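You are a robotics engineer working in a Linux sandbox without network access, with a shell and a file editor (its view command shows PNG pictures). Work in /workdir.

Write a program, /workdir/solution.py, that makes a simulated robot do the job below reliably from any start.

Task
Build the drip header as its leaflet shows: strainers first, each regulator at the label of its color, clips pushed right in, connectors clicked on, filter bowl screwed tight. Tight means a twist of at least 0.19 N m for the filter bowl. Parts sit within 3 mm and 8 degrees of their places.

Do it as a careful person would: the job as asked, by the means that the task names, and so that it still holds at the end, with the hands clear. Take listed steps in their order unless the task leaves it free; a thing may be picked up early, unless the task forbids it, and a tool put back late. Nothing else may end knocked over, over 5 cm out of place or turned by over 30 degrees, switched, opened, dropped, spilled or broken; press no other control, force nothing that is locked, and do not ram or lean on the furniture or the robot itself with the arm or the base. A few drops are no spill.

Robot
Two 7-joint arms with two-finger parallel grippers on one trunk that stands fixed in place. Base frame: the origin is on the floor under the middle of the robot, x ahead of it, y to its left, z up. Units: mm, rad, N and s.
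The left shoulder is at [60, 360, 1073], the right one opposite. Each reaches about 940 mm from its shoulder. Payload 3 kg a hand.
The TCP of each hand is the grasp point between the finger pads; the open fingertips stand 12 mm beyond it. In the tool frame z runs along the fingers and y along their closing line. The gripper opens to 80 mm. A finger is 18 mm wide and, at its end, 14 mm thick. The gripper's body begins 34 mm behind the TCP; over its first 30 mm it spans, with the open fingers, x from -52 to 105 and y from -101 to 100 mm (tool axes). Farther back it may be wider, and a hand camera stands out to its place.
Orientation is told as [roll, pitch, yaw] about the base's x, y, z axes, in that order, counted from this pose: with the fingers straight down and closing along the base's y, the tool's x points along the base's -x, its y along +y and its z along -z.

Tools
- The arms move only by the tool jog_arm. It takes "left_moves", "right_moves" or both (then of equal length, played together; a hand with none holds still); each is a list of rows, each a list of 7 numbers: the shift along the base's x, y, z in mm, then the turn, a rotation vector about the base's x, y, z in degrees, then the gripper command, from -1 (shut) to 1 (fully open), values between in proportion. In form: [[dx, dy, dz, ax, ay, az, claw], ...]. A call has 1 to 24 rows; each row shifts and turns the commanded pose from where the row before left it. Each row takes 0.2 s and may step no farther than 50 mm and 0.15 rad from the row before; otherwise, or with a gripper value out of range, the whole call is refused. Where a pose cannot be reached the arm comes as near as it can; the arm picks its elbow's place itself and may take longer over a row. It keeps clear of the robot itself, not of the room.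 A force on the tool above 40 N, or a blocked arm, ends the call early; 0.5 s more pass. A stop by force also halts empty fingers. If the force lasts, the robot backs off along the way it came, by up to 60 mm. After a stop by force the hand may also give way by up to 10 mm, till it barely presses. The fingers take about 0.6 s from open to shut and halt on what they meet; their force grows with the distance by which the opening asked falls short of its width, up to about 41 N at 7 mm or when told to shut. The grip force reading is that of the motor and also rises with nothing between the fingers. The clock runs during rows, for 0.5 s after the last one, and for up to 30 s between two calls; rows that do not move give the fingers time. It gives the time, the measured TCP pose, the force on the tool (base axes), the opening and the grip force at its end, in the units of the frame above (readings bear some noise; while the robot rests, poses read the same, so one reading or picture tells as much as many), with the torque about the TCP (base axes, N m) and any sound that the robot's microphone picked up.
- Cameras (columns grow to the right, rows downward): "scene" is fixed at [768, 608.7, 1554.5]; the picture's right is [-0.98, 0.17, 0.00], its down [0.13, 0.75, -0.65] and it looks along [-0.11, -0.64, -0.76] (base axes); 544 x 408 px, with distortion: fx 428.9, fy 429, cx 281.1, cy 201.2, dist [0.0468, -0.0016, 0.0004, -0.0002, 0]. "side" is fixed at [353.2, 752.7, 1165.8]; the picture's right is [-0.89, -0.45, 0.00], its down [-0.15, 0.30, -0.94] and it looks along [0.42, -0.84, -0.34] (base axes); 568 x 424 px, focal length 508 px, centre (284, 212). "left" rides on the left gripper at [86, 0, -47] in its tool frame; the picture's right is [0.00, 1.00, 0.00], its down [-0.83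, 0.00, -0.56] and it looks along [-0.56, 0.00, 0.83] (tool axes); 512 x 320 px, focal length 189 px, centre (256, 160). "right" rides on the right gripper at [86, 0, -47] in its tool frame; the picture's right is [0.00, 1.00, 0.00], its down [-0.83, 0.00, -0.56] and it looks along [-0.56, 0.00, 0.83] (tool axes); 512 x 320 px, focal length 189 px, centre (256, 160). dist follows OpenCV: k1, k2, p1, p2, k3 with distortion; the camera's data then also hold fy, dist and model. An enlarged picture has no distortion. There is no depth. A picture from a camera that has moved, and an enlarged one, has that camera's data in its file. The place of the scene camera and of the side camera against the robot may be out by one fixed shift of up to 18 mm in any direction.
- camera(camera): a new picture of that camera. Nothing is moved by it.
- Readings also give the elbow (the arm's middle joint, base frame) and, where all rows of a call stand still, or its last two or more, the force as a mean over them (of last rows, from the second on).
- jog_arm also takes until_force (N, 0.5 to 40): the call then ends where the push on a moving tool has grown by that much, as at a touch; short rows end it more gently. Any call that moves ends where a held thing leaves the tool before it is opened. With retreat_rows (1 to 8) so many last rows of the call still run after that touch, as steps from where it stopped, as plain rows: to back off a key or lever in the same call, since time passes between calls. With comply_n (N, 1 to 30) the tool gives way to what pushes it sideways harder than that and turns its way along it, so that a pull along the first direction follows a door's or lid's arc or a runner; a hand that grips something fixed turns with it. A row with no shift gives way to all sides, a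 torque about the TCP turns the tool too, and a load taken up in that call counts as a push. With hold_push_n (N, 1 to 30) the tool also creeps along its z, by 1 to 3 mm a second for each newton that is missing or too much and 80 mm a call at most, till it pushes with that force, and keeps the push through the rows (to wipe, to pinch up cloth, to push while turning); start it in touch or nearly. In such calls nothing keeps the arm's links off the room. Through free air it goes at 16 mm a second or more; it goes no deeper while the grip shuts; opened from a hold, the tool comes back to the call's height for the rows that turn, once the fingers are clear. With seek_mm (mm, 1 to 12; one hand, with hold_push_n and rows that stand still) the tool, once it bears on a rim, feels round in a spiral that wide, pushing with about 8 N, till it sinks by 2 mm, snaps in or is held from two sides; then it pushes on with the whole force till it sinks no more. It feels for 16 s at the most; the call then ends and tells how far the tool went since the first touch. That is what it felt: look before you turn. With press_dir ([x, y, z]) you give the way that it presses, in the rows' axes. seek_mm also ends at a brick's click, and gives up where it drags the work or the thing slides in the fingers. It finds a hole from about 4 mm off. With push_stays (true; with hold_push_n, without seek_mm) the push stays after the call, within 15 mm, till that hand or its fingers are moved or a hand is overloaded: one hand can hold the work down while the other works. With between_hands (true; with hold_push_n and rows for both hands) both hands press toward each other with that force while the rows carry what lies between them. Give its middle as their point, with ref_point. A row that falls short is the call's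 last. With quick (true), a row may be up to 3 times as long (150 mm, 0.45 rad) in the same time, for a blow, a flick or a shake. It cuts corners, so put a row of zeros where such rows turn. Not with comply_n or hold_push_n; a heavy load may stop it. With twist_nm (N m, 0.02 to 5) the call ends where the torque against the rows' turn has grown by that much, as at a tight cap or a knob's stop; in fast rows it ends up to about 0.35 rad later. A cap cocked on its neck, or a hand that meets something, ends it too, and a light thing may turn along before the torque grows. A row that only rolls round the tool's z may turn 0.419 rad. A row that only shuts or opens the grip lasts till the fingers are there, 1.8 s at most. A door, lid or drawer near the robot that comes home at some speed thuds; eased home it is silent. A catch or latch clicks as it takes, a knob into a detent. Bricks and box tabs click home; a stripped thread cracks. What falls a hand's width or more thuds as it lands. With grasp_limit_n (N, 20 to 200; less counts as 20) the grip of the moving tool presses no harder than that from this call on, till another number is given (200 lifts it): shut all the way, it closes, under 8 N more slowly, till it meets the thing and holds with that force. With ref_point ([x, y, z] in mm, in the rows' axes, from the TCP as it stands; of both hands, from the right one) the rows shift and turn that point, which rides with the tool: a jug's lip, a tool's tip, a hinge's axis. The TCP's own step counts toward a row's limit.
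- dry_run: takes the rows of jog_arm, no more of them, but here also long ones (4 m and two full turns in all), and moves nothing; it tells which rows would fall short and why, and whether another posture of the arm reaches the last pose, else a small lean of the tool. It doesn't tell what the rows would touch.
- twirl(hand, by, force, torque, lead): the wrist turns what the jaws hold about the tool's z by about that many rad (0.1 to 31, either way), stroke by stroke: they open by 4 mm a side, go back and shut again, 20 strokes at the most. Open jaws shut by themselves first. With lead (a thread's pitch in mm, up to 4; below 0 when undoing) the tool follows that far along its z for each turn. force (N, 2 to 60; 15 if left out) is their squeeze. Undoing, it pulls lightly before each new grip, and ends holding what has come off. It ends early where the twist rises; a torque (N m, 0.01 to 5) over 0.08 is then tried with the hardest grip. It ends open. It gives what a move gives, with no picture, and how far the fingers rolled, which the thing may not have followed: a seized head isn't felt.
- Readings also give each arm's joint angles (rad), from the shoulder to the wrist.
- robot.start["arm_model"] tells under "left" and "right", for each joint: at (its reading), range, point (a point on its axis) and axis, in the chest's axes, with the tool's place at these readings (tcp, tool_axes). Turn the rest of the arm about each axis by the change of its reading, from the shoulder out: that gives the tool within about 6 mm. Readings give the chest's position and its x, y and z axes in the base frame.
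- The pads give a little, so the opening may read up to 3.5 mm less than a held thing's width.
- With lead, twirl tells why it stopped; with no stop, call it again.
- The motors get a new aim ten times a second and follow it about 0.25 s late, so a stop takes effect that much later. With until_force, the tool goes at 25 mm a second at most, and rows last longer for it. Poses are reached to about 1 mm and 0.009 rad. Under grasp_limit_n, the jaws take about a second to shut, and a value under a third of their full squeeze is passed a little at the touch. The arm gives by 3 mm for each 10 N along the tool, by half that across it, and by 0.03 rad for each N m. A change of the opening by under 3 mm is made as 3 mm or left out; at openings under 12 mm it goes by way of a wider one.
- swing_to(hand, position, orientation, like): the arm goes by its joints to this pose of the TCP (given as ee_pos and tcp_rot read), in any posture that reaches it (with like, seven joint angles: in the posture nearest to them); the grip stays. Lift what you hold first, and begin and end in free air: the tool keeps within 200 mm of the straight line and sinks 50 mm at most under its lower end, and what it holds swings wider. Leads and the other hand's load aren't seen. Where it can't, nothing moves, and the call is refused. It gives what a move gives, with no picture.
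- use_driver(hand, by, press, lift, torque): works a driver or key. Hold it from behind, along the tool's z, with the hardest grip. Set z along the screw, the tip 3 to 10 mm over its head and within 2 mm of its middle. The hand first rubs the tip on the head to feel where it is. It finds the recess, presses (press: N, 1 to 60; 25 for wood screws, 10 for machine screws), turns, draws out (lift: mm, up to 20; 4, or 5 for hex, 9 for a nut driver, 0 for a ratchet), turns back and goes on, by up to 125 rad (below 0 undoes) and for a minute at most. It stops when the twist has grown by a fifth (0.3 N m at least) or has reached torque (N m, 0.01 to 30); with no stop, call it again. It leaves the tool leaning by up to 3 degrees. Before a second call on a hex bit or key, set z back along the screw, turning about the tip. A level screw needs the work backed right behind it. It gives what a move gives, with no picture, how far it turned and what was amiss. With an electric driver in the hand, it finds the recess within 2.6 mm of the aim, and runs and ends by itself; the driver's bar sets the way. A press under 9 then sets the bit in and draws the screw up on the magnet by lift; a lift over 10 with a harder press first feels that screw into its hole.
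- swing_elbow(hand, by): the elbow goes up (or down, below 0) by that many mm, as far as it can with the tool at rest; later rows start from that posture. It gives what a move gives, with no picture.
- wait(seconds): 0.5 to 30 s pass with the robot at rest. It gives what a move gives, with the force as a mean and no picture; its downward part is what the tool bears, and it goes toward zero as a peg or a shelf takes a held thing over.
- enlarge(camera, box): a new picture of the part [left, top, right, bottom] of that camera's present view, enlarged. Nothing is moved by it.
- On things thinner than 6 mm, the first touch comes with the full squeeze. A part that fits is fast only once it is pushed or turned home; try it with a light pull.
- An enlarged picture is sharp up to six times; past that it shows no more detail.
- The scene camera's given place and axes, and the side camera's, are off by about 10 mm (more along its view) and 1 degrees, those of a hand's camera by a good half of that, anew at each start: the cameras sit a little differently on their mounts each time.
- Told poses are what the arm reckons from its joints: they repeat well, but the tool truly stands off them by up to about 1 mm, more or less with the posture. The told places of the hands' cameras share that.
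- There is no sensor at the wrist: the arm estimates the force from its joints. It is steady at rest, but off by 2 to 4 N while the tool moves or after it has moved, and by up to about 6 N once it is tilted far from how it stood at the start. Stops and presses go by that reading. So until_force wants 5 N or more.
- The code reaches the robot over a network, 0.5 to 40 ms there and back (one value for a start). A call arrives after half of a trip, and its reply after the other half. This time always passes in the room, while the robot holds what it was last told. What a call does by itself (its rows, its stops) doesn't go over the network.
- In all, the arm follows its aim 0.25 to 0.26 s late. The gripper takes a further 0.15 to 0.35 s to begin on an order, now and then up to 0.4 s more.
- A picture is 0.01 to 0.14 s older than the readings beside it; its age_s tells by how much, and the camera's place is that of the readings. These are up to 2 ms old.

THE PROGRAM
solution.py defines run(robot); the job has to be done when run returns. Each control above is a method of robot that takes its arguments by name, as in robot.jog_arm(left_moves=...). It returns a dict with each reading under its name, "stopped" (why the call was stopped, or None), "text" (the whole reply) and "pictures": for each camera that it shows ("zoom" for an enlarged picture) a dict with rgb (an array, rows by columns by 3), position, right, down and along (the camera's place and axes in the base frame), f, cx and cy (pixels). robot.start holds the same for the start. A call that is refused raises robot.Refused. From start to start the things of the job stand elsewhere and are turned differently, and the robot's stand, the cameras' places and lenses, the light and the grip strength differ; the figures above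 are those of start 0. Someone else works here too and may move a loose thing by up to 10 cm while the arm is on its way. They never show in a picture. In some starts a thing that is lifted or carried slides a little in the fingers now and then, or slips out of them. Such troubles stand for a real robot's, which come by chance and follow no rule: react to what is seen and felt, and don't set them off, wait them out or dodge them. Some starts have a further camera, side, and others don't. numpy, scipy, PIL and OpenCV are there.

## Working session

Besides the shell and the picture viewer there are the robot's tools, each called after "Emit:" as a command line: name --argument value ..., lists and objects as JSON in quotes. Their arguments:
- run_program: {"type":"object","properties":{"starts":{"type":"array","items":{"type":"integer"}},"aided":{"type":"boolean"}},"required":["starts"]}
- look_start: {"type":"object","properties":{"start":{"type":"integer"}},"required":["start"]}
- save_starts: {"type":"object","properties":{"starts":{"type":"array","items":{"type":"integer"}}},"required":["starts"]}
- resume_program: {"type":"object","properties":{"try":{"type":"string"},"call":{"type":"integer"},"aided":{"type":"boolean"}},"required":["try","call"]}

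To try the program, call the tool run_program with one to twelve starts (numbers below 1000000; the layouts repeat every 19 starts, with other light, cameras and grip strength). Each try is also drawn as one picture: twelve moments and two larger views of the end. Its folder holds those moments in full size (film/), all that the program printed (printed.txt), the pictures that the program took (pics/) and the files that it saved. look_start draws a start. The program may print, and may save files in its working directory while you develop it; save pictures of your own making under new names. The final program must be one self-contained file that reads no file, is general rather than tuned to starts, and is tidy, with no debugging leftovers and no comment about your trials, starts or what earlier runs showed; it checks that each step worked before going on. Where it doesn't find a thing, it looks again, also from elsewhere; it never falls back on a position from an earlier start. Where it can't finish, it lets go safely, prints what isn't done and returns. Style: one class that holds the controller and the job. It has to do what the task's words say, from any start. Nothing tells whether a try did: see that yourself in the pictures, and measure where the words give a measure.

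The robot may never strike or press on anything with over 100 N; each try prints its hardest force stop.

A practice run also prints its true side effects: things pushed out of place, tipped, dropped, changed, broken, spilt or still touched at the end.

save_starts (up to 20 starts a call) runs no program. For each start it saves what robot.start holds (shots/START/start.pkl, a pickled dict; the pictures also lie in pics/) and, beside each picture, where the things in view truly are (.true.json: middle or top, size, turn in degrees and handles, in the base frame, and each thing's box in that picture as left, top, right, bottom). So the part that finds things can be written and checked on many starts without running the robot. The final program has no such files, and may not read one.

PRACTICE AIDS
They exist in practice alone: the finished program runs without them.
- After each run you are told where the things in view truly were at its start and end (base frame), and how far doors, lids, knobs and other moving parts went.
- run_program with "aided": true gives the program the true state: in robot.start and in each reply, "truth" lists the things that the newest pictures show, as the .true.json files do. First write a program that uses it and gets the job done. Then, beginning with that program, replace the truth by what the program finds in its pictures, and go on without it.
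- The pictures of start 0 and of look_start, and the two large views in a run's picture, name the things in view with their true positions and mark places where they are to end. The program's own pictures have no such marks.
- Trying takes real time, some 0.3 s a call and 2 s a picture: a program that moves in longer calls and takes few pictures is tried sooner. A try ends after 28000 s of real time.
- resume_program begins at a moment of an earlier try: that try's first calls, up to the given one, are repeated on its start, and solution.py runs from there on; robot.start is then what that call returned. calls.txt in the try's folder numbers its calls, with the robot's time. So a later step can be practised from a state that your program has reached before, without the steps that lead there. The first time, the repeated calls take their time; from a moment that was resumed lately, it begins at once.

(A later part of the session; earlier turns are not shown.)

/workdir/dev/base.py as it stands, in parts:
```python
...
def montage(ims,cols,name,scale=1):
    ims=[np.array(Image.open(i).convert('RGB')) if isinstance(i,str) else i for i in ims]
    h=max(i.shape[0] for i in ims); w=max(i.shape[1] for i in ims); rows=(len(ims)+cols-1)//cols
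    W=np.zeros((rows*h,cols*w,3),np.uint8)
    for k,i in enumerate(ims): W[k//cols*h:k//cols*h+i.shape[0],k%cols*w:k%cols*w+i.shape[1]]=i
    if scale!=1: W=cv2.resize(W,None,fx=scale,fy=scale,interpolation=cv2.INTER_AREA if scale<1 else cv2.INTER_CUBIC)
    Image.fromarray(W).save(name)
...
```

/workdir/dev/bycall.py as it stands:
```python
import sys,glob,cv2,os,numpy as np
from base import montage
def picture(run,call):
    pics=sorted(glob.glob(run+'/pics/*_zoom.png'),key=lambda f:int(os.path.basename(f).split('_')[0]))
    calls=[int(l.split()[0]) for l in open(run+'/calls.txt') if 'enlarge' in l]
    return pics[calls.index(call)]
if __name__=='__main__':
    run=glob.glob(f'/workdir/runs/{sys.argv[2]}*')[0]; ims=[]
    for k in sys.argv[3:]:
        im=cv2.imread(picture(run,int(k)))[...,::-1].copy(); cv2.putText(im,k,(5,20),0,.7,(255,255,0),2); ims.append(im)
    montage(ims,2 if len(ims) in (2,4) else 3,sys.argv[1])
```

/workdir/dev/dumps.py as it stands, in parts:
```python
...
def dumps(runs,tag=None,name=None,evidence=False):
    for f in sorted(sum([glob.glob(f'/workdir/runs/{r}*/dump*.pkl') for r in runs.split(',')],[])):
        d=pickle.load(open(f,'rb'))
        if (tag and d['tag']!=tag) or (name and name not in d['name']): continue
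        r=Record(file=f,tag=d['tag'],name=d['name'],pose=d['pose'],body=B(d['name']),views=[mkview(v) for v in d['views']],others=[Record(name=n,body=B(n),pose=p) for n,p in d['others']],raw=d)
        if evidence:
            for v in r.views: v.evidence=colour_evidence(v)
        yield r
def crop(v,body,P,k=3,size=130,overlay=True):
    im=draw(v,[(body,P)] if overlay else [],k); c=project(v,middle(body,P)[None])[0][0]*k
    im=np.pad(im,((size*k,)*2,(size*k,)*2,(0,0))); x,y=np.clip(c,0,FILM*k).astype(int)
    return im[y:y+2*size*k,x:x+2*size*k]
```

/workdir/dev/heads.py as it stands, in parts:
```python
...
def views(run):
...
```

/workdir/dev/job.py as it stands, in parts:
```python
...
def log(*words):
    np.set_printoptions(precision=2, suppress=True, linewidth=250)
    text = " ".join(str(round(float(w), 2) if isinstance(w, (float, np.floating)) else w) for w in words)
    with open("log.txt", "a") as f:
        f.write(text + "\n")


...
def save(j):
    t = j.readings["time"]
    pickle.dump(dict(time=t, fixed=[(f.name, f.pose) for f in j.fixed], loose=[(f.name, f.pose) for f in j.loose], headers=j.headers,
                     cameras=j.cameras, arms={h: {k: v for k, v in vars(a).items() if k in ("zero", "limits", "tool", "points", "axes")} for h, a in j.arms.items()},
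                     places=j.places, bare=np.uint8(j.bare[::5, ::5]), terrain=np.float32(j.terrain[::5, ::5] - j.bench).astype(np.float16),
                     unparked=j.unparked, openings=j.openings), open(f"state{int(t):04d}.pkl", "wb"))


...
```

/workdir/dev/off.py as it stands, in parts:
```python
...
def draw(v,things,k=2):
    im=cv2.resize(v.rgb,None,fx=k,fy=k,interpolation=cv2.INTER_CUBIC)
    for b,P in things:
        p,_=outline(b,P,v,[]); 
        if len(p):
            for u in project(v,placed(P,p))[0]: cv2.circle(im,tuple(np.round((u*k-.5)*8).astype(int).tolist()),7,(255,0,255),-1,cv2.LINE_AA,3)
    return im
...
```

View /workdir/runs/050_start108/film.png

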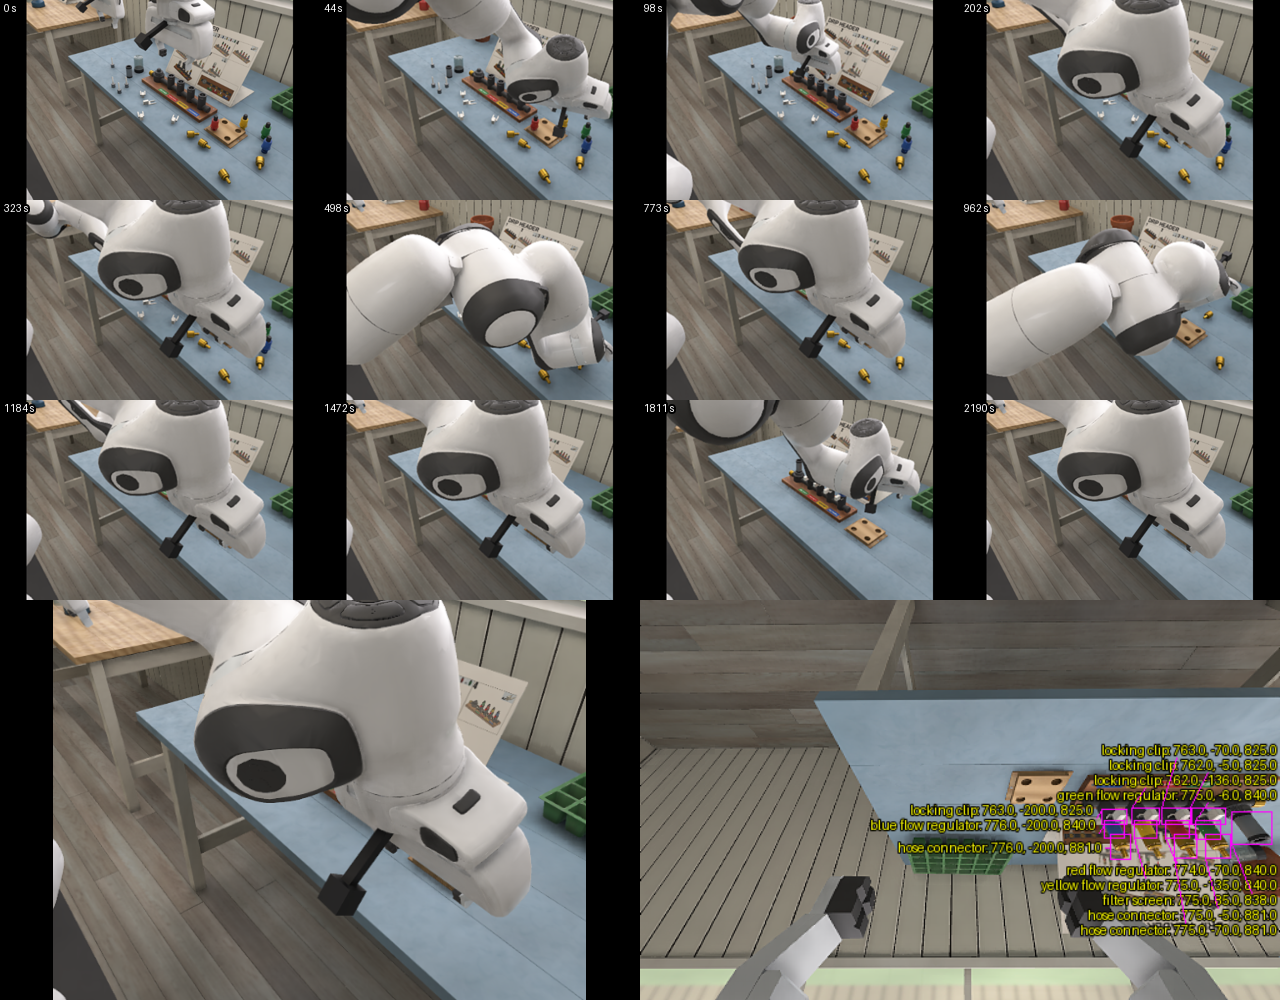

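```bash
cd /workdir && cat dev/dumps.py dev/heldset.py dev/py; sed -n 1,60p dev/base.py; ls runs/050_start108/*.pkl | wc -l
```

```text
from off import *
import glob
def body_of(n):
    return header_shape(LABEL_COLOURS) if n=='header' else RACK if n=='rack' else KINDS[n].body
_B={}
def B(n):
    if n not in _B: _B[n]=body_of(n)
    return _B[n]
def mkview(d):
    v=Record(hand=d['hand'],tool=d['tool'],camera=Record(mount=d['mount'],tint=d['tint']),f=d['f'],centre=d['centre'])
    v.rgb=cv2.imdecode(d['png'],1); v.smooth=cv2.GaussianBlur(v.rgb.astype(np.float32),(0,0),.7)
    v.own_hand=[Record(body=b,pose=p) for b,p in zip((FINGER,FINGER,PALM),d['hand_poses'])]
    v.open=~np.any([silhouette(v,e.body.pieces,e.pose,1) for e in v.own_hand],0)
    return v
def dumps(runs,tag=None,name=None,evidence=False):
    for f in sorted(sum([glob.glob(f'/workdir/runs/{r}*/dump*.pkl') for r in runs.split(',')],[])):
        d=pickle.load(open(f,'rb'))
        if (tag and d['tag']!=tag) or (name and name not in d['name']): continue
        r=Record(file=f,tag=d['tag'],name=d['name'],pose=d['pose'],body=B(d['name']),views=[mkview(v) for v in d['views']],others=[Record(name=n,body=B(n),pose=p) for n,p in d['others']],raw=d)
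        if evidence:
            for v in r.views: v.evidence=colour_evidence(v)
        yield r
def crop(v,body,P,k=3,size=130,overlay=True):
    im=draw(v,[(body,P)] if overlay else [],k); c=project(v,middle(body,P)[None])[0][0]*k
    im=np.pad(im,((size*k,)*2,(size*k,)*2,(0,0))); x,y=np.clip(c,0,FILM*k).astype(int)
    return im[y:y+2*size*k,x:x+2*size*k]
# all candidate in-hand fits of the saved pictures -> data/held.pkl
from dumps import *
from multiprocessing import Pool
def load_one(f):
    d=pickle.load(open(f,'rb'))
    if d['tag']!='held': return None
    v=mkview(d['views'][0]); v.evidence=colour_evidence(v)
    return Record(file=f,name=d['name'],pose=d['pose'],body=B(d['name']),view=v,others=[Record(name=n,body=B(n),pose=p) for n,p in d['others']])
def one(f):
    r=load_one(f)
    if r is None: return None
    v=r.view; axes = v.tool[:3, :3].T
    others=[o for o in r.others if o.name!='rack' and np.linalg.norm(o.pose[:3,3]-v.tool[:3,3])<0]
    play = np.block([[np.diag([2, 0.5, 2]) @ axes, np.zeros((3, 3))],[np.zeros((3, 3)), np.diag(np.radians([0.5, 4, 0.5])) @ axes]])
    grid=np.array([(x,0,z,0,a,0) for x in(0,-2,2) for z in (0,-2,2) for a in np.arange(-6,6.1,1.5)])
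    fits=[fit_edges(r.body, r.pose, [v], play, (2.5, 1.5, 1, 0.7, 0.7, 0.4), others)]+[fit_edges(r.body, s, [v], play, (2.5, 1.5, 1, 0.7, 0.4), others) for s in nudged(r.pose, grid@play, v.tool[:3, 3])]
    out=[]
    for p,e in fits:
        seen,m=np.ravel(support(r.body,p[None],[v],others))
        tcp=v.tool[:3,3]; sl=placed(p@inverted(r.pose),tcp[None])[0]-tcp
        out.append(np.r_[e,m/(seen+0.05*len(r.body.points)*r.body.spacing**2),axes@sl,np.degrees(axes@difference(r.pose,p)[1]),apart(r.pose,p)])
    return dict(file=f,name=r.name,fits=np.array(out),poses=np.array([p for p,_ in fits]))
if __name__=='__main__':
    files=sorted(sum([glob.glob(f'/workdir/runs/{r}*/dump*.pkl') for r in sys.argv[1].split(',')],[]))
    with Pool(2) as p: R=[r for r in p.imap(one,files,8) if r]
    pickle.dump(R,open('/workdir/data/held.pkl','wb')); print(len(R))
#!/bin/sh
sh /workdir/dev/build.sh
OMP_NUM_THREADS=1 OPENBLAS_NUM_THREADS=1 PYTHONPATH=$PYTHONPATH:/workdir/dev exec python3 "$@"
import numpy as np, pickle, json, glob, cv2
from scipy.spatial.transform import Rotation as Rot
from PIL import Image
np.set_printoptions(precision=2,suppress=True,linewidth=160)
DOWN=np.diag([-1.,1,-1])
def rv(v): return Rot.from_rotvec(v).as_matrix()
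def logR(R): return Rot.from_matrix(R).as_rotvec()
def rpy2R(r): return Rot.from_euler('xyz',r).as_matrix()@DOWN
def R2rpy(R): return Rot.from_matrix(R@DOWN.T).as_euler('xyz')
def tool(az,tilt,up=True):
    """fingers lean toward azimuth az by tilt (deg); camera on the upper (far) side if up"""
    a,t=np.radians(az),np.radians(tilt)
    u=np.array([np.cos(a),np.sin(a),0]); z=u*np.sin(t)+np.array([0,0,-np.cos(t)])
    x=u*np.cos(t)+np.array([0,0,np.sin(t)])
    if not up: x=-x
    return np.c_[x,np.cross(z,x),z]
class Kin:
    def __init__(s,start,h):
        m=start['arm_model'][h]; c=np.array(start['chest position'])
        s.q0=np.array(m['at']); s.lim=np.array(m['range']); s.P=np.array(m['point'])+c; s.A=np.array(m['axis']); s.A/=np.linalg.norm(s.A,axis=1)[:,None]
        s.p=np.array(m['tcp'])+c; s.R=np.array(m['tool_axes']).T
    def fk(s,q):
        R=np.eye(3); t=np.zeros(3); P=[];A=[]
        for i in range(7):
            P.append(R@s.P[i]+t); A.append(R@s.A[i])
            Ri=cv2.Rodrigues(s.A[i]*(q[i]-s.q0[i]))[0]
            t=t+R@(s.P[i]-Ri@s.P[i]); R=R@Ri
        return R@s.p+t,R@s.R,np.array(P),np.array(A)
    def ik(s,p,R,q,it=100):
        q=np.array(q,float)
        for _ in range(it):
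            pp,RR,P,A=s.fk(q)
            e=np.r_[(p-pp)/300,cv2.Rodrigues(R@RR.T)[0].ravel()]
            if np.abs(e).max()<1e-3: return q,True
            J=np.r_[np.cross(A,pp-P).T/300,A.T]
            n=np.linalg.norm(e); 
            if n>.4: e*=.4/n
            dq=J.T@np.linalg.solve(J@J.T+1e-3*np.eye(6),e)
            q=np.clip(q+dq,s.lim[:,0]+.03,s.lim[:,1]-.03)
        return q,False
def loadpic(path):
    d=json.load(open(path+'.json')); d={k:(np.array(v) if isinstance(v,list) else v) for k,v in d.items()}
    d['rgb']=np.array(Image.open(path+'.png').convert('RGB')); return d
def ray(p,u,v):
    x=(u-p['cx'])/p['f']; y=(v-p['cy'])/p['f']
    d=p['along']+x*p['right']+y*p['down']; return d/np.linalg.norm(d)
def onz(p,u,v,z):
    d=ray(p,u,v); return p['position']+d*(z-p['position'][2])/d[2]
def proj(p,X):
    d=np.asarray(X,float)-p['position']; z=d@p['along']
    return np.stack([p['cx']+p['f']*(d@p['right'])/z,p['cy']+p['f']*(d@p['down'])/z],-1)
def montage(ims,cols,name,scale=1):
    ims=[np.array(Image.open(i).convert('RGB')) if isinstance(i,str) else i for i in ims]
    h=max(i.shape[0] for i in ims); w=max(i.shape[1] for i in ims); rows=(len(ims)+cols-1)//cols
    W=np.zeros((rows*h,cols*w,3),np.uint8)
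    for k,i in enumerate(ims): W[k//cols*h:k//cols*h+i.shape[0],k%cols*w:k%cols*w+i.shape[1]]=i
    if scale!=1: W=cv2.resize(W,None,fx=scale,fy=scale,interpolation=cv2.INTER_AREA if scale<1 else cv2.INTER_CUBIC)
    Image.fromarray(W).save(name)
class Dev:
    def __init__(s,robot):
103
```

```bash
cd /workdir && cat > /tmp/a.py <<'E'
from dumps import *
R=list(dumps('050_start108','held','bowl',True))
ims=[]
for i in (0,3,9):
    r=R[i]; v=r.views[0]
    ims.append(draw(v,[],1.5) if False else cv2.resize(v.rgb,None,fx=1.5,fy=1.5))
    im=draw(v,[(r.body,r.pose)],3); ims.append(cv2.resize(im,(768,480),interpolation=cv2.INTER_AREA))
    print(r.file)
montage(ims,2,'/tmp/a.png')
E
dev/py /tmp/a.py
```

```text
/workdir/runs/050_start108/dump057.pkl
/workdir/runs/050_start108/dump060.pkl
/workdir/runs/050_start108/dump066.pkl
```

View /tmp/a.png

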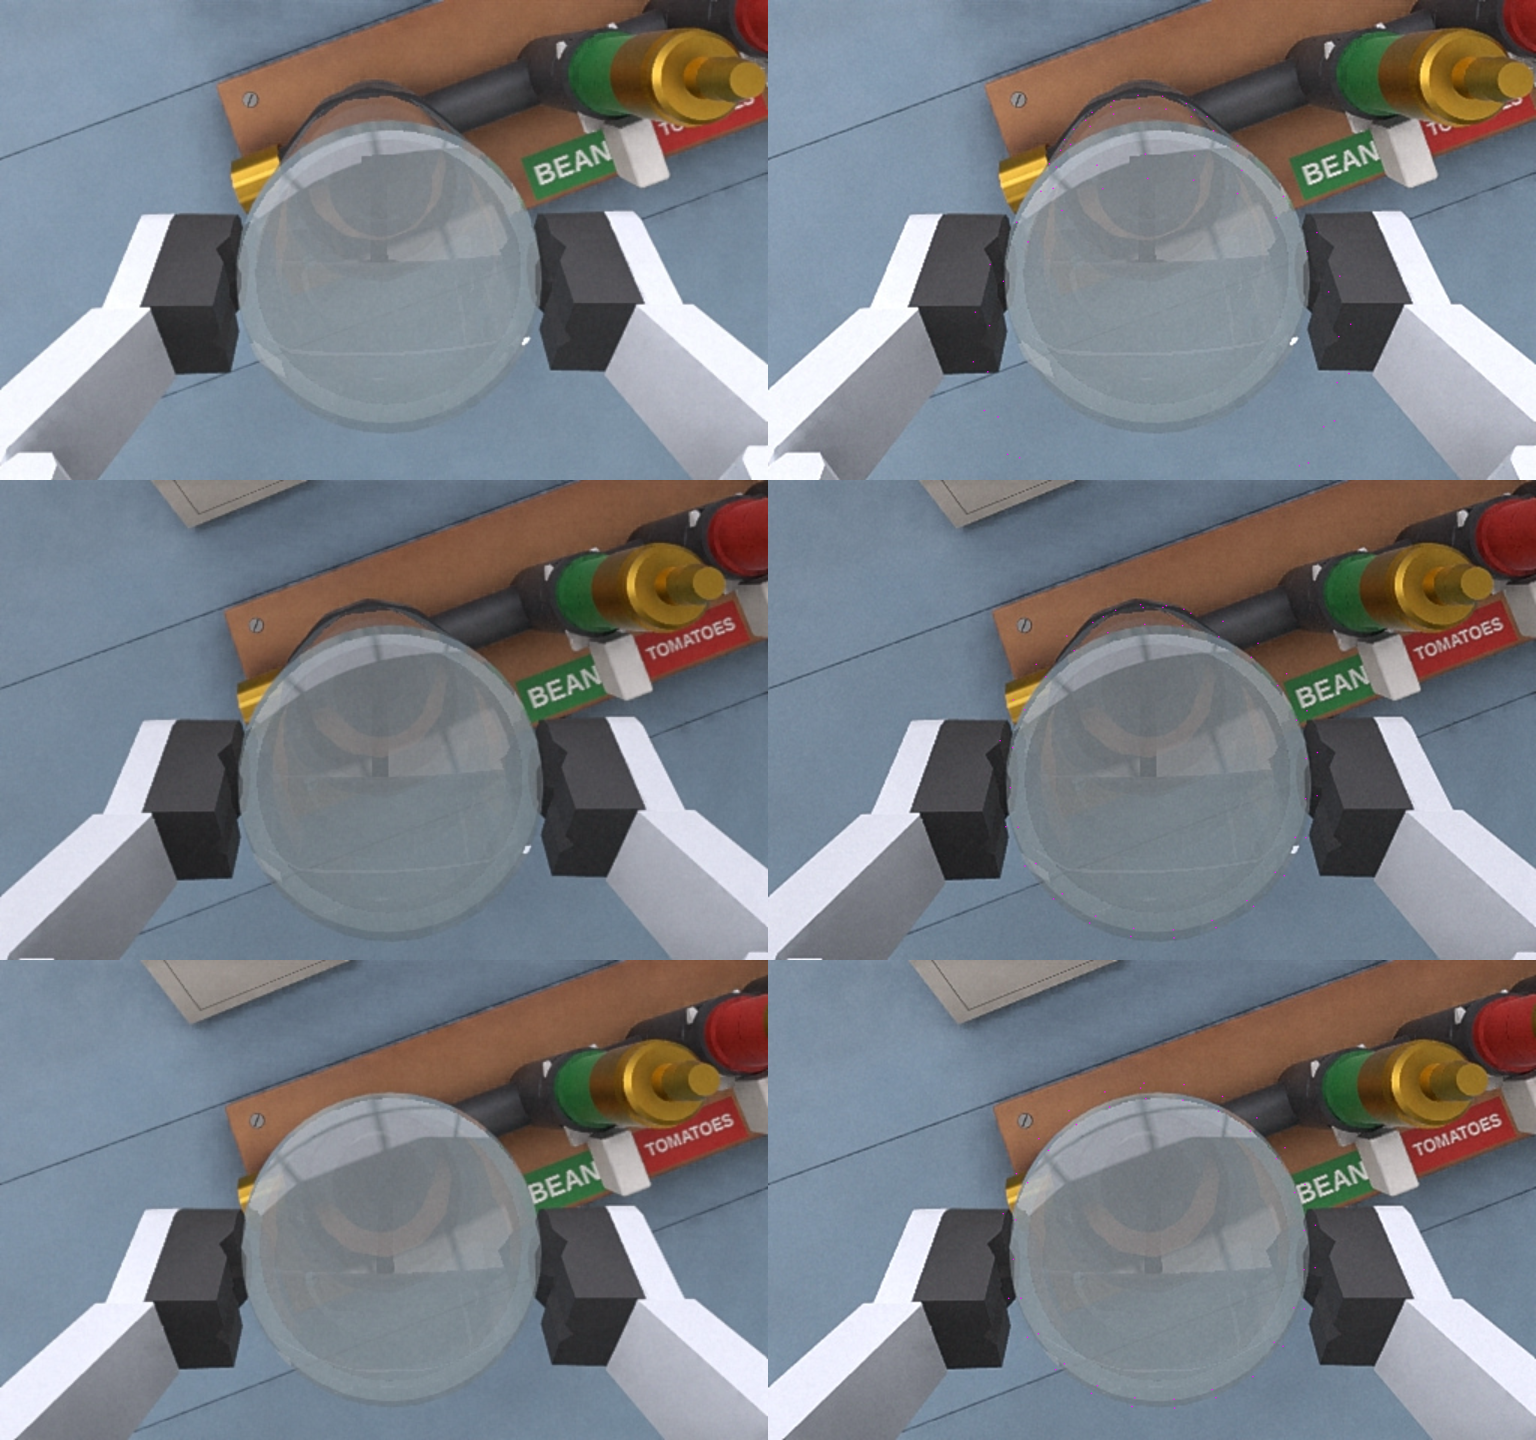

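```bash
cd /workdir && grep enlarge runs/050_start108/calls.txt | awk '$2>1400 && $2<1530' | awk '{printf "%s:%s ", $1,$2}'; echo; C=$(grep enlarge runs/050_start108/calls.txt | awk '$2>1400 && $2<1466 {print $1}' | tr '\n' ' '); cd dev; python3 bycall.py /tmp/x.png 050_start108 $C
```

```text
721:1412.1 723:1413.4 725:1417.4 727:1419.3 730:1429.5 732:1431.6 734:1433.5 736:1435.5 739:1446.2 741:1448.2 744:1458.6 746:1460.6 748:1462.5 750:1464.4 753:1477.2 756:1487.6 758:1489.5 760:1491.5 762:1493.4 764:1495.3 767:1506.0 770:1516.5 772:1518.4 774:1520.4 776:1522.3 778:1524.3 
```

View /tmp/x.png

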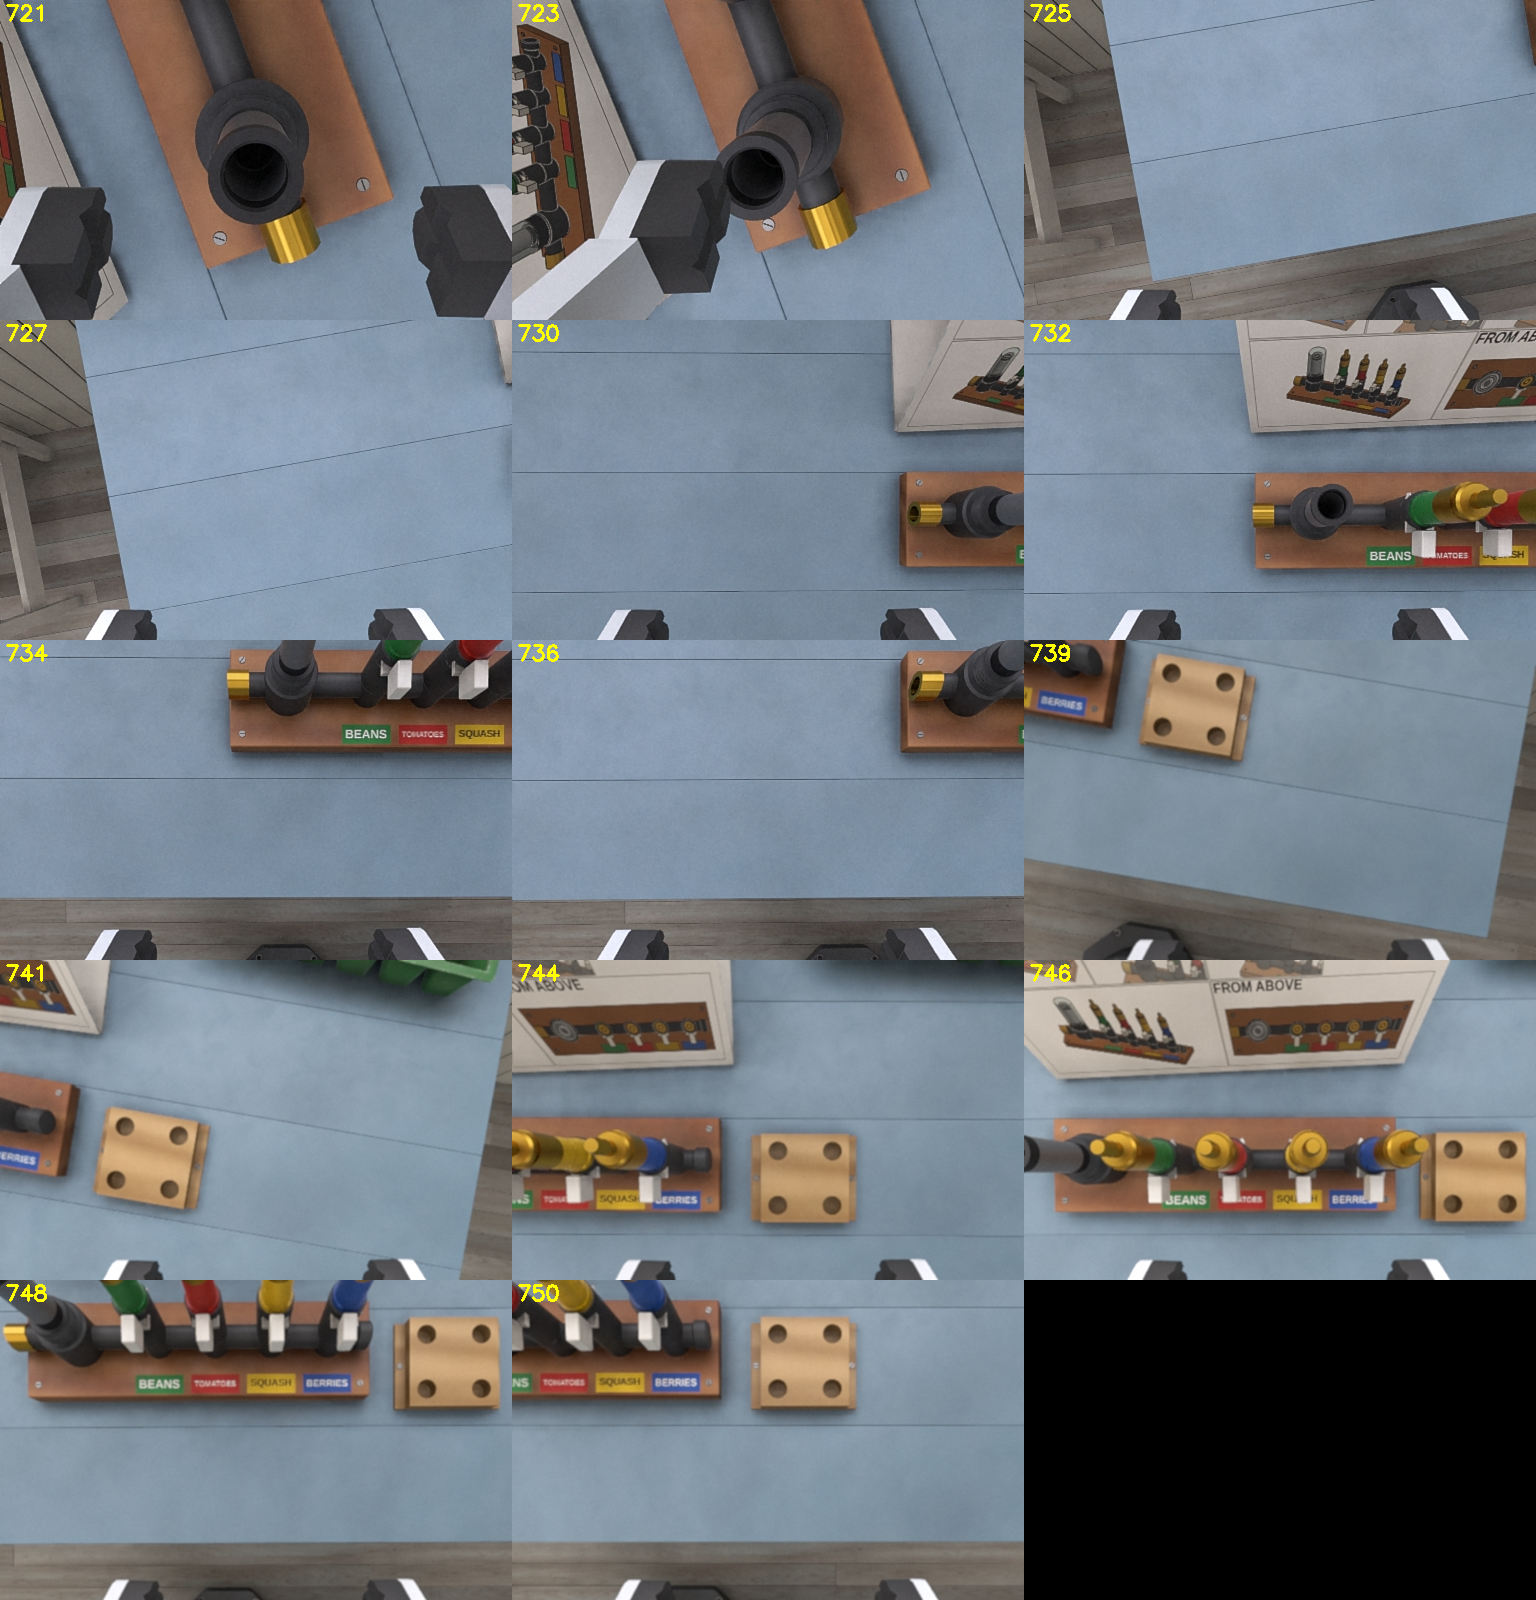

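```bash
cd /workdir && ls runs/050_start108/film; python3 - <<'E'
from PIL import Image
import glob
fs=sorted(glob.glob('runs/050_start108/film/*.png'))
a=Image.open(fs[10]).convert('RGB'); print(a.size)
b=Image.open('runs/050_start108/film.png').convert('RGB').crop((1080,780,1280,960)).resize((800,720),Image.LANCZOS)
W=Image.new('RGB',(1760,720)); W.paste(a.resize((960,720),Image.LANCZOS),(0,0)); W.paste(b,(960,0)); W.save('/tmp/x.png')
E
```

```text
00_0s.png
01_44s.png
02_98s.png
03_202s.png
04_323s.png
05_498s.png
06_773s.png
07_962s.png
08_1184s.png
09_1472s.png
10_1811s.png
11_2190s.png
(640, 400)
```

View /tmp/x.png

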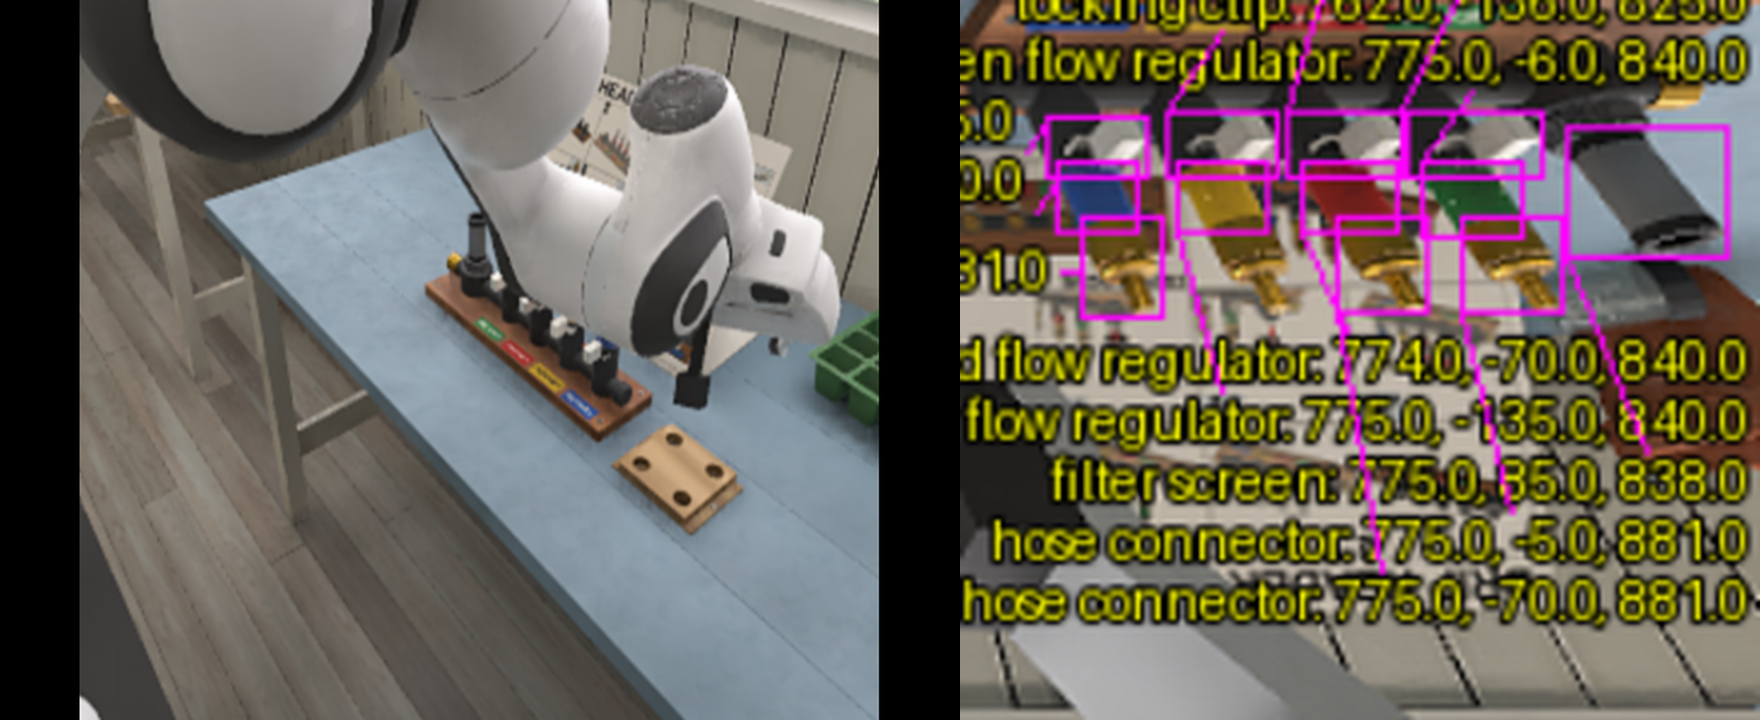

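```bash
cd /workdir && cat > /tmp/a.py <<'E'
from dumps import *
import re
# bowl in-hand pictures: where the camera is in the bowl's frame
rows=[]
for run in sorted(glob.glob('/workdir/runs/0[2-5]*/log.txt')):
    txt=open(run).read()
    for m in re.finditer(r'ERRAND (\S+) insert bowl (\w+) (\S+) 90.0 (\S+) \[(.*?)\] \[(.*?)\] \[(.*?)\]\n(.*?)(?=ERRAND|stroke|\Z)',txt,re.S):
        body=m.group(8)
        held=re.findall(r' held \[(.*?)\] \[(.*?)\] (\S+)',body); eased=re.findall(r' eased (\S+)',body)
        if not held: continue
        print(run.split('/')[-2],m.group(2)[0],'z',m.group(5).split()[2][:3],'drop',m.group(7).split()[2],'held',' '.join(held[0][0].split()),'|',held[0][1].split()[1],held[0][2],'eased',' '.join(eased),'40N' if '40 N' in body else '')
E
dev/py /tmp/a.py
```

```text
022_start20 l z 765 drop -0.42 held 0.34 -0.44 -0.68 | 0.51 0.98 eased -0.0 
022_start24 l z 808 drop -0.82 held -0.63 -0.04 -0.09 | -1.31 0.88 eased 0.28 
022_start28 l z 765 drop -0.42 held 0.31 -0.17 -0.69 | 0.1 1.0 eased 0.31 
022_start31 l z 809 drop -0.82 held -0.61 0.12 0.3 | -0.83 0.91 eased -0.18 
022_start53 l z 765 drop -0.71 held 1.46 -0.17 -2.41 | -2.44 0.97 eased 1.53 
028_start29 l z 808 drop -0.82 held 0.52 0.27 -0.24 | -1.17 0.89 eased 1.57 
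028_start39 l z 765 drop -0.42 held 0.44 -0.03 0.49 | 1.21 0.95 eased -0.34 
028_start43 l z 808 drop -0.82 held 1.79 0.5 -1.72 | -0.05 0.8 eased 3.31 
028_start45 l z 807 drop -0.82 held -0.27 0.57 1.37 | 0.05 0.9 eased 0.47 
028_start52 l z 768 drop -0.71 held 0.22 -0.39 -0.67 | -2.38 1.0 eased 0.12 
028_start72 l z 765 drop -0.71 held 1.44 0.28 -0.98 | -0.61 0.97 eased -0.3 
029_start21 l z 766 drop -0.82 held 0.57 -0.18 -0.67 | -0.88 0.9 eased 0.98 
029_start22 l z 766 drop -0.57 held 0.29 -0.03 -0.87 | 0.29 0.97 eased -0.07 
029_start25 l z 766 drop -0.57 held 0.66 -0.13 -1.2 | -0.32 0.97 eased 0.63 
029_start30 l z 807 drop -0.82 held -0.95 0.1 0.13 | -0.53 0.76 eased -0.22 
029_start35 l z 766 drop -0.71 held 0.09 0.1 0.93 | 1.66 0.89 eased 0.39 
029_start50 l z 808 drop -0.82 held 0.51 -0.11 0.34 | -1.47 0.83 eased 0.58 
032_start37 l z 767 drop -0.82 held 0.37 -0.24 -1.07 | -0.53 0.91 eased 2.59 
034_start38 r z 766 drop -0.71 held 0.2 0.38 -1.33 | -2.42 0.91 eased 2.15 
034_start40 l z 765 drop -0.82 held 0.03 0.09 0.85 | -0.04 0.81 eased 0.41 
034_start41 l z 765 drop -0.57 held 0.44 0. -0.06 | 0.53 0.94 eased 0.75 
034_start42 l z 765 drop -0.82 held 0.12 -0.22 0.24 | -1.76 0.9 eased 0.78 
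034_start44 l z 765 drop -0.57 held 0.8 0.2 -1.69 | -1.53 0.97 eased 0.65 
034_start56 l z 767 drop -0.82 held 0.82 -0.36 -1.26 | -2.03 0.87 eased 2.49 
034_start69 l z 807 drop -0.82 held -1.02 -0.04 1.45 | -1.75 0.76 eased -0.18 
034_start71 l z 766 drop -0.71 held 0.93 0.04 -2.49 | -1.86 0.97 eased 1.77 3.05 
038_start46 l z 765 drop -0.42 held 0.59 0.42 0.39 | 0.93 0.89 eased -0.05 
038_start48 l z 808 drop -0.82 held -0.66 -0.09 0.41 | -1.14 0.75 eased 0.11 
038_start49 l z 808 drop -0.82 held -0.48 -0.07 2.35 | -0.21 0.69 eased 0.52 
038_start51 l z 808 drop -0.82 held 0.72 0.01 -1.1 | -1.02 0.78 eased 2.13 
038_start54 l z 765 drop -0.71 held 0.54 0.76 -1.33 | -0.11 0.89 eased 1.1 
038_start55 l z 767 drop -0.82 held -1.26 -0.26 1.26 | 0.61 0.89 eased -0.62 
039_start54 l z 766 drop -0.82 held -0.08 -0.41 -0.63 | -2.78 0.85 eased 1.01 
040_start54 l z 765 drop -0.57 held 0.34 -0.13 -0.5 | 0.75 0.96 eased 0.47 
043_start74 l z 766 drop -0.82 held 0.23 -0.19 -0.71 | -1.91 0.76 eased 0.96 
043_start75 l z 766 drop -0.82 held 0.96 -0.08 -0.27 | 0.4 0.91 eased 0.48 
043_start81 l z 807 drop -0.82 held -0.12 0.18 -0.12 | -1.21 0.76 eased 1.46 
043_start90 l z 766 drop -0.71 held 0.34 0.5 -0.06 | 0.09 0.91 eased 0.42 40N
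043_start91 l z 765 drop -0.71 held 1.4 0.36 -2.08 | -2.06 0.92 eased 1.39 40N
048_start76 r z 767 drop -0.71 held 1.25 0.61 -2.61 | -2.5 0.98 eased 3.1 
048_start82 l z 765 drop -0.57 held -0.53 -0.56 -0.21 | -1.09 0.88 eased 0.73 
048_start87 l z 807 drop -0.82 held 0.67 0.23 0.21 | -2.15 0.8 eased 0.13 
048_start92 l z 766 drop -0.71 held 1.21 0.41 -1.38 | 0.87 0.88 eased 0.47 
050_start100 l z 807 drop -0.82 held 0.53 0.94 -1.29 | 0.06 0.67 eased 1.94 40N
050_start102 l z 807 drop -0.82 held -0.5 0.34 0.51 | -1.22 0.73 eased -0.33 
050_start107 l z 808 drop -0.82 held -0.47 0.25 -0.14 | 0.22 0.63 eased 0.14 
050_start108 l z 808 drop -0.82 held -5.35 -0.08 11.18 | -5.67 0.7 eased 11.92 11.63 11.4 6.4 11.23 6.8 5.73 4.4 9.64 5.94 
050_start110 l z 765 drop -0.71 held 0.75 -0.15 -2.04 | -2.18 0.98 eased 1.32 40N
050_start111 l z 765 drop -0.71 held 1.09 0.34 -0.5 | 0.39 0.94 eased -0.17 
050_start112 l z 765 drop -0.42 held 0.51 0.39 -1.99 | -1.89 0.9 eased 0.44 9.99 
050_start113 l z 768 drop -0.82 held 1.36 -0.57 -0.02 | -1.11 0.79 eased 1.25 
050_start114 r z 766 drop -0.71 held 1.08 -0.56 -1.62 | -1.04 0.92 eased 0.54 
050_start115 l z 766 drop -0.42 held 1.24 -0.39 -0.79 | 0.69 0.9 eased 0.22 
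050_start116 l z 765 drop -0.82 held 0.54 -0.44 -1.26 | -2.44 0.89 eased 1.59 40N
050_start117 l z 765 drop -0.57 held 0.26 -0.22 -0.39 | -0.76 0.94 eased 0.76 
```

```bash
cd /workdir && cat dev/drops.py; cat > /tmp/a.py <<'E'
import glob,re,numpy as np
for run in sorted(glob.glob('/workdir/runs/0[2-5]*/log.txt')):
    L=open(run).read().split('\n'); e=None; stock={}
    for i,l in enumerate(L):
        if l.startswith('ERRAND'): e=l; t0=float(l.split()[1])
        if l.startswith('  stop') and 'left the tool' in l:
            arr=re.findall(r'\[(.*?)\]',l); p=np.array(arr[1].split(),float); row=np.array(arr[0].split(),float)
            name=re.match(r'ERRAND \S+ \S+ (.*?) (left|right)',e).group(1)
            nxt=next((x for x in L[i:] if x.startswith(name+' ') ),'')
            ps=[np.array(a.split(),float) for a in re.findall(r'\[(.*?)\]',nxt)]
            pick=np.array(re.findall(r'\[(.*?)\]',e)[-3].split(),float)
            d=min([np.linalg.norm(q[:2]-p[:2]) for q in ps],default=-1)
            print(run.split('/')[-2],name,'t+%.0f'%(float(l.split()[1])-t0),'pick',pick.round(),'at',p.round(),'row',row[:3].round(),'n',len(ps),'/',nxt[len(name)+1:len(name)+2],'moved %.0f'%d)
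E
python3 /tmp/a.py
```

```text
from plans import *
def settle_pose(j,p,T):
    k=p.kind; rest=max(k.rests,key=lambda r:r[2,2]*T[2,2]+np.sqrt(max(0,1-r[2,2]**2)*max(0,1-T[2,2]**2)) if p.body.round else r[2,:3]@T[2,:3])
    if p.name=='clip' and T[2,2]>0.55: rest=k.rests[0]
    W=yawed(p.body,rest,5); ax=2 if p.body.round else 0
    w=max(W,key=lambda w:w[:3,ax]@T[:3,ax]); c=middle(p.body,T)
    return shifted(c[0],c[1],j.bench)@w
def trial(seed):
    rng=np.random.default_rng(seed); i=seed%19; j=world(i)
    name=NAMES[seed%len(NAMES)]; pl=[q for q in j.places if q.name==name]; pl=pl[rng.integers(len(pl))]
    for q in j.places:
        if q.step<=pl.step and q is not pl:
            j.fixed.append(thing(q.name,j.header.pose@q.seat)); d=next(p for p in j.loose if p.name==q.name); j.loose=[p for p in j.loose if p is not d]
    p=next(p for p in j.loose if p.name==name); k=p.kind
    R=relief(j.terrain,j.others(p)); hx,hy=j.header.pose[:2,3]
    rest=k.rests[rng.integers(1,len(k.rests))] if rng.random()<.85 else k.rests[0]
    for _ in range(1000):
        T=shifted(rng.uniform(560,hx+30),rng.uniform(-450,450),j.bench)@rng.permutation(yawed(p.body,rest,10))[0]
        if overlap(R,T[None],hull_points(p.body))[0]<0.5: break
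    p.pose=T; out=[f'{seed} {name} r{[r is rest for r in k.rests].index(True)} {(middle(p.body,T)-j.header.pose[:3,3]).round()[:2]} {T[:3,2 if p.body.round else 0].round(1)}']; t0=time.time()
    for n in range(7):
        try: e=j.plan([pl])
        except RuntimeError: out.append('FAIL'); break
        out.append(f'{e.deed.__name__}{"" if e.part is p else "("+e.part.name+")"} {e.cost:.0f} w{e.grip.width:.0f}')
        if e.place: break
        if not any(abs(r[2,2]-e.target[2,2])<.01 for r in e.part.kind.rests): out.append(f'tipped {e.target[2,2]:.2f}'); e.part.pose=settle_pose(j,e.part,e.target)
        else: e.part.pose=e.target if e.deed==j.drag else e.drop@inverted(e.grip.pose)
    else: out.append('LOOP')
    return ' | '.join(out)+f' {time.time()-t0:.0f}s'
NAMES=['strainer','red regulator','clip','connector','screen','bowl','clip']
if __name__=='__main__':
  with Pool(2) as p:
    for r in p.imap(trial,range(int(sys.argv[1]),int(sys.argv[2])) if len(sys.argv)==3 else map(int,sys.argv[1:])): print(r,flush=True)Traceback (most recent call last):
  File "/tmp/a.py", line 7, in <module>
    arr=re.findall(r'\[(.*?)\]',l); p=np.array(arr[1].split(),float); row=np.array(arr[0].split(),float)
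                                               ~~~^^^
IndexError: list index out of range
```

```bash
cd /workdir && sed -i "s/if l.startswith('  stop') and 'left the tool' in l:/if l.startswith('  stop') and 'left the tool' in l and l.count(']')>2:/" /tmp/a.py && python3 /tmp/a.py; grep -h "^Setback" runs/0[3-5]*/printed.txt | cut -c1-40 | sed 's/left\|right/X/; s/green\|red\|yellow\|blue/C/' | sort | uniq -c | sort -rn; ls -d runs/0[3-5]*/ | wc -l; grep -L "is built" runs/0[3-5]*/printed.txt
```

```text
     29 Setback: no connector was found that can
     28 Setback: no bowl was found that can be t
     26 Setback: the X arm was stopped: stop
     13 Setback: the X arm was stopped: stopp
      9 Setback: the clip is not where it was
      4 Setback: the connector is not where it w
      4 Setback: the bowl is not where it was
      3 Setback: the header was not found
      3 Setback: the connector is not in the fin
      2 Setback: the strainer is not at its plac
      2 Setback: the clip is not in the fingers
      2 Setback: the X arm fell short
      1 Setback: the connector is not at its pla
      1 Setback: the bowl is not in the fingers
      1 Setback: the bowl does not go into its p
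      1 Setback: the C regulator is not wher
      1 Setback: the C regulator is not in t
97
runs/030_start37/printed.txt
runs/031_start23/printed.txt
runs/033_start37/printed.txt
runs/035_start44/printed.txt
runs/036_start44/printed.txt
runs/037_start44/printed.txt
runs/038_start47/printed.txt
runs/038_start58/printed.txt
runs/041_start59/printed.txt
runs/041_start61/printed.txt
runs/041_start62/printed.txt
runs/041_start64/printed.txt
runs/041_start67/printed.txt
runs/044_start91/printed.txt
runs/045_start76/printed.txt
runs/046_start76/printed.txt
runs/047_start76/printed.txt
runs/050_start108/printed.txtTraceback (most recent call last):
  File "/tmp/a.py", line 5, in <module>
    if l.startswith('ERRAND'): e=l; t0=float(l.split()[1])
                                       ~~~~~^^^^^^^^^^^^^^
ValueError: could not convert string to float: 'insert'
```

```bash
cd /workdir && sed -i "s/0\[2-5\]\*/0[3-5]*/; s/if l.startswith('ERRAND'): e=l/if l.startswith('ERRAND') and l[7].isdigit(): e=l/" /tmp/a.py && python3 /tmp/a.py; for f in $(grep -L "is built" runs/0[3-5]*/printed.txt); do echo $f $(sort $f | uniq -c | cut -c1-130 | head -4); done
```

```text
043_start74 connector t+23 pick [ 616. -122.  757.] at [ 617. -123.  782.] row [0. 0. 6.] n 1 / 1 moved 3
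048_start82 connector t+80 pick [ 679. -280.  757.] at [ 679. -281.  936.] row [ 0.  0. 20.] n 3 / 3 moved 108
048_start87 clip t+30 pick [671. -99. 757.] at [732. -74. 911.] row [15.  6.  0.] n 1 / 1 moved 54
048_start92 connector t+29 pick [ 596. -361.  757.] at [ 595. -362.  925.] row [ 0.  0. 18.] n 1 / 1 moved 195
050_start108 bowl t+33 pick [828. 231. 808.] at [834. 231. 959.] row [2. 1. 0.] n 0 / 1 moved -1
050_start110 strainer t+24 pick [666. 373. 795.] at [712. 312. 902.] row [ 10. -11.  -0.] n 3 / 3 moved 43
050_start110 strainer t+21 pick [743. 407. 757.] at [739. 405. 856.] row [ 0.  0. 19.] n 1 / 1 moved 8
050_start110 clip t+18 pick [701. 389. 757.] at [701. 390. 924.] row [ 0.  0. 18.] n 2 / 2 moved 96
050_start115 connector t+22 pick [ 707. -218.  758.] at [ 737. -184.  918.] row [ 6.  7. -1.] n 4 / 4 moved 91
050_start115 connector t+37 pick [ 703. -304.  758.] at [ 703. -303.  783.] row [0. 0. 6.] n 4 / 4 moved 19
050_start116 strainer t+27 pick [645. 552. 795.] at [724. 428. 902.] row [ 11. -15.   0.] n 2 / 2 moved 106
runs/030_start37/printed.txt 1 0.46775026, 1.65323696], 1 0.69025041, -3.54774 ]]), array([0.27051291, inf])) 1 [-0.54956599, 1.62788 , 1.40634006, 1.13253349, -1.13795705, 1 ["left joints allow a turn about the tool's z of: [0.0, -6.283]"]
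runs/031_start23/printed.txt 1 543.8 2 [741.9, -249.9, 905.7] 25.0 [] 1 552.5 38 [655.9, -132.7, 906.6] 25.0 [] 1 553.6 3 [654.3, -132.0, 866.2] 25.0 [] 1 555.0 3 [656.8, -132.5, 801.6] 25.0 []
runs/033_start37/printed.txt
runs/035_start44/printed.txt 1 chest axes: [[1.0, 0.0, 0.0001], [0.0, 1.0, 0.0], [-0.0001, 0.0, 1.0]] 1 chest position: [0.1, -0.1, 1073.0] 1 left joints allow a turn about the tool's z of: [1.396, -5.76] 1 left_ee_pos: [772.6, -4.3, 879.9]
runs/036_start44/printed.txt 1 trouble the right arm was stopped: stopped in row 16 (right hand): the held thing left the tool; the commanded pose is now
runs/037_start44/printed.txt 1 ['time: 329.8', 'left_ee_pos: [772.3, -4.5, 877.7]', 'left_tcp_rot: [-0.002, 0.649, 2.793]', 'left_force: [-1.1, 0.1, 20.0
runs/038_start47/printed.txt 1 Not done, as the work does not get on. Still to mount: connector, screen, bowl. The bowl is not screwed tight. 14 Setback: no connector was found that can be taken to its place 1 Setback: the left arm was stopped: stopped in row 21 (left hand): the held thing left the tool; the commanded pose is now
runs/038_start58/printed.txt 1 Not done, as the work does not get on. Still to mount: bowl. The bowl is not screwed tight. 14 Setback: no bowl was found that can be taken to its place 1 Setback: the bowl is not where it was
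runs/041_start59/printed.txt
runs/041_start61/printed.txt
runs/041_start62/printed.txt
runs/041_start64/printed.txt
runs/041_start67/printed.txt
runs/044_start91/printed.txt 1 2.41 [828. 233.5 871.9] [-1.4, -0.2, 4.8] [0.04, -0.18, 0.07] [] 1 2.41 [828. 233.5 871.9] [-1.6, -0.3, 4.9] [0.07, -0.19, 0.09] [] 1 2.41 [828. 233.5 871.9] [-2.0, -0.2, 6.3] [0.05, -0.18, 0.08] [] 1 2.41 [828. 233.5 871.9] [-2.0, -0.4, 6.4] [0.04, -0.2, 0.08] []
runs/045_start76/printed.txt 1 Not done, as the work does not get on. Still to mount: connector, screen, bowl. The bowl is not screwed tight. 15 Setback: no connector was found that can be taken to its place 1 Setback: the clip is not where it was 1 Setback: the connector is not at its place
runs/046_start76/printed.txt 1 chest axes: [[1.0, 0.0, 0.0], [0.0, 1.0, 0.0], [0.0, 0.0, 1.0]] 1 chest position: [-0.1, 0.2, 1073.0] 1 left_ee_pos: [429.9, 520.3, 1060.5] 1 left_elbow: [-10.0, 266.9, 1378.0]
runs/047_start76/printed.txt 1 chest axes: [[1.0, 0.0, 0.0001], [0.0, 1.0, 0.0], [-0.0001, 0.0, 1.0]] 1 chest position: [-0.2, 0.2, 1073.0] 1 left_ee_pos: [429.8, 520.3, 1060.5] 1 left_elbow: [-10.1, 266.9, 1378.0]
runs/050_start108/printed.txt 1 Not done, as the work does not get on. Still to mount: bowl. The bowl is not screwed tight. 13 Setback: no bowl was found that can be taken to its place 1 Setback: the bowl does not go into its place 1 Setback: the clip is not in the fingers
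```

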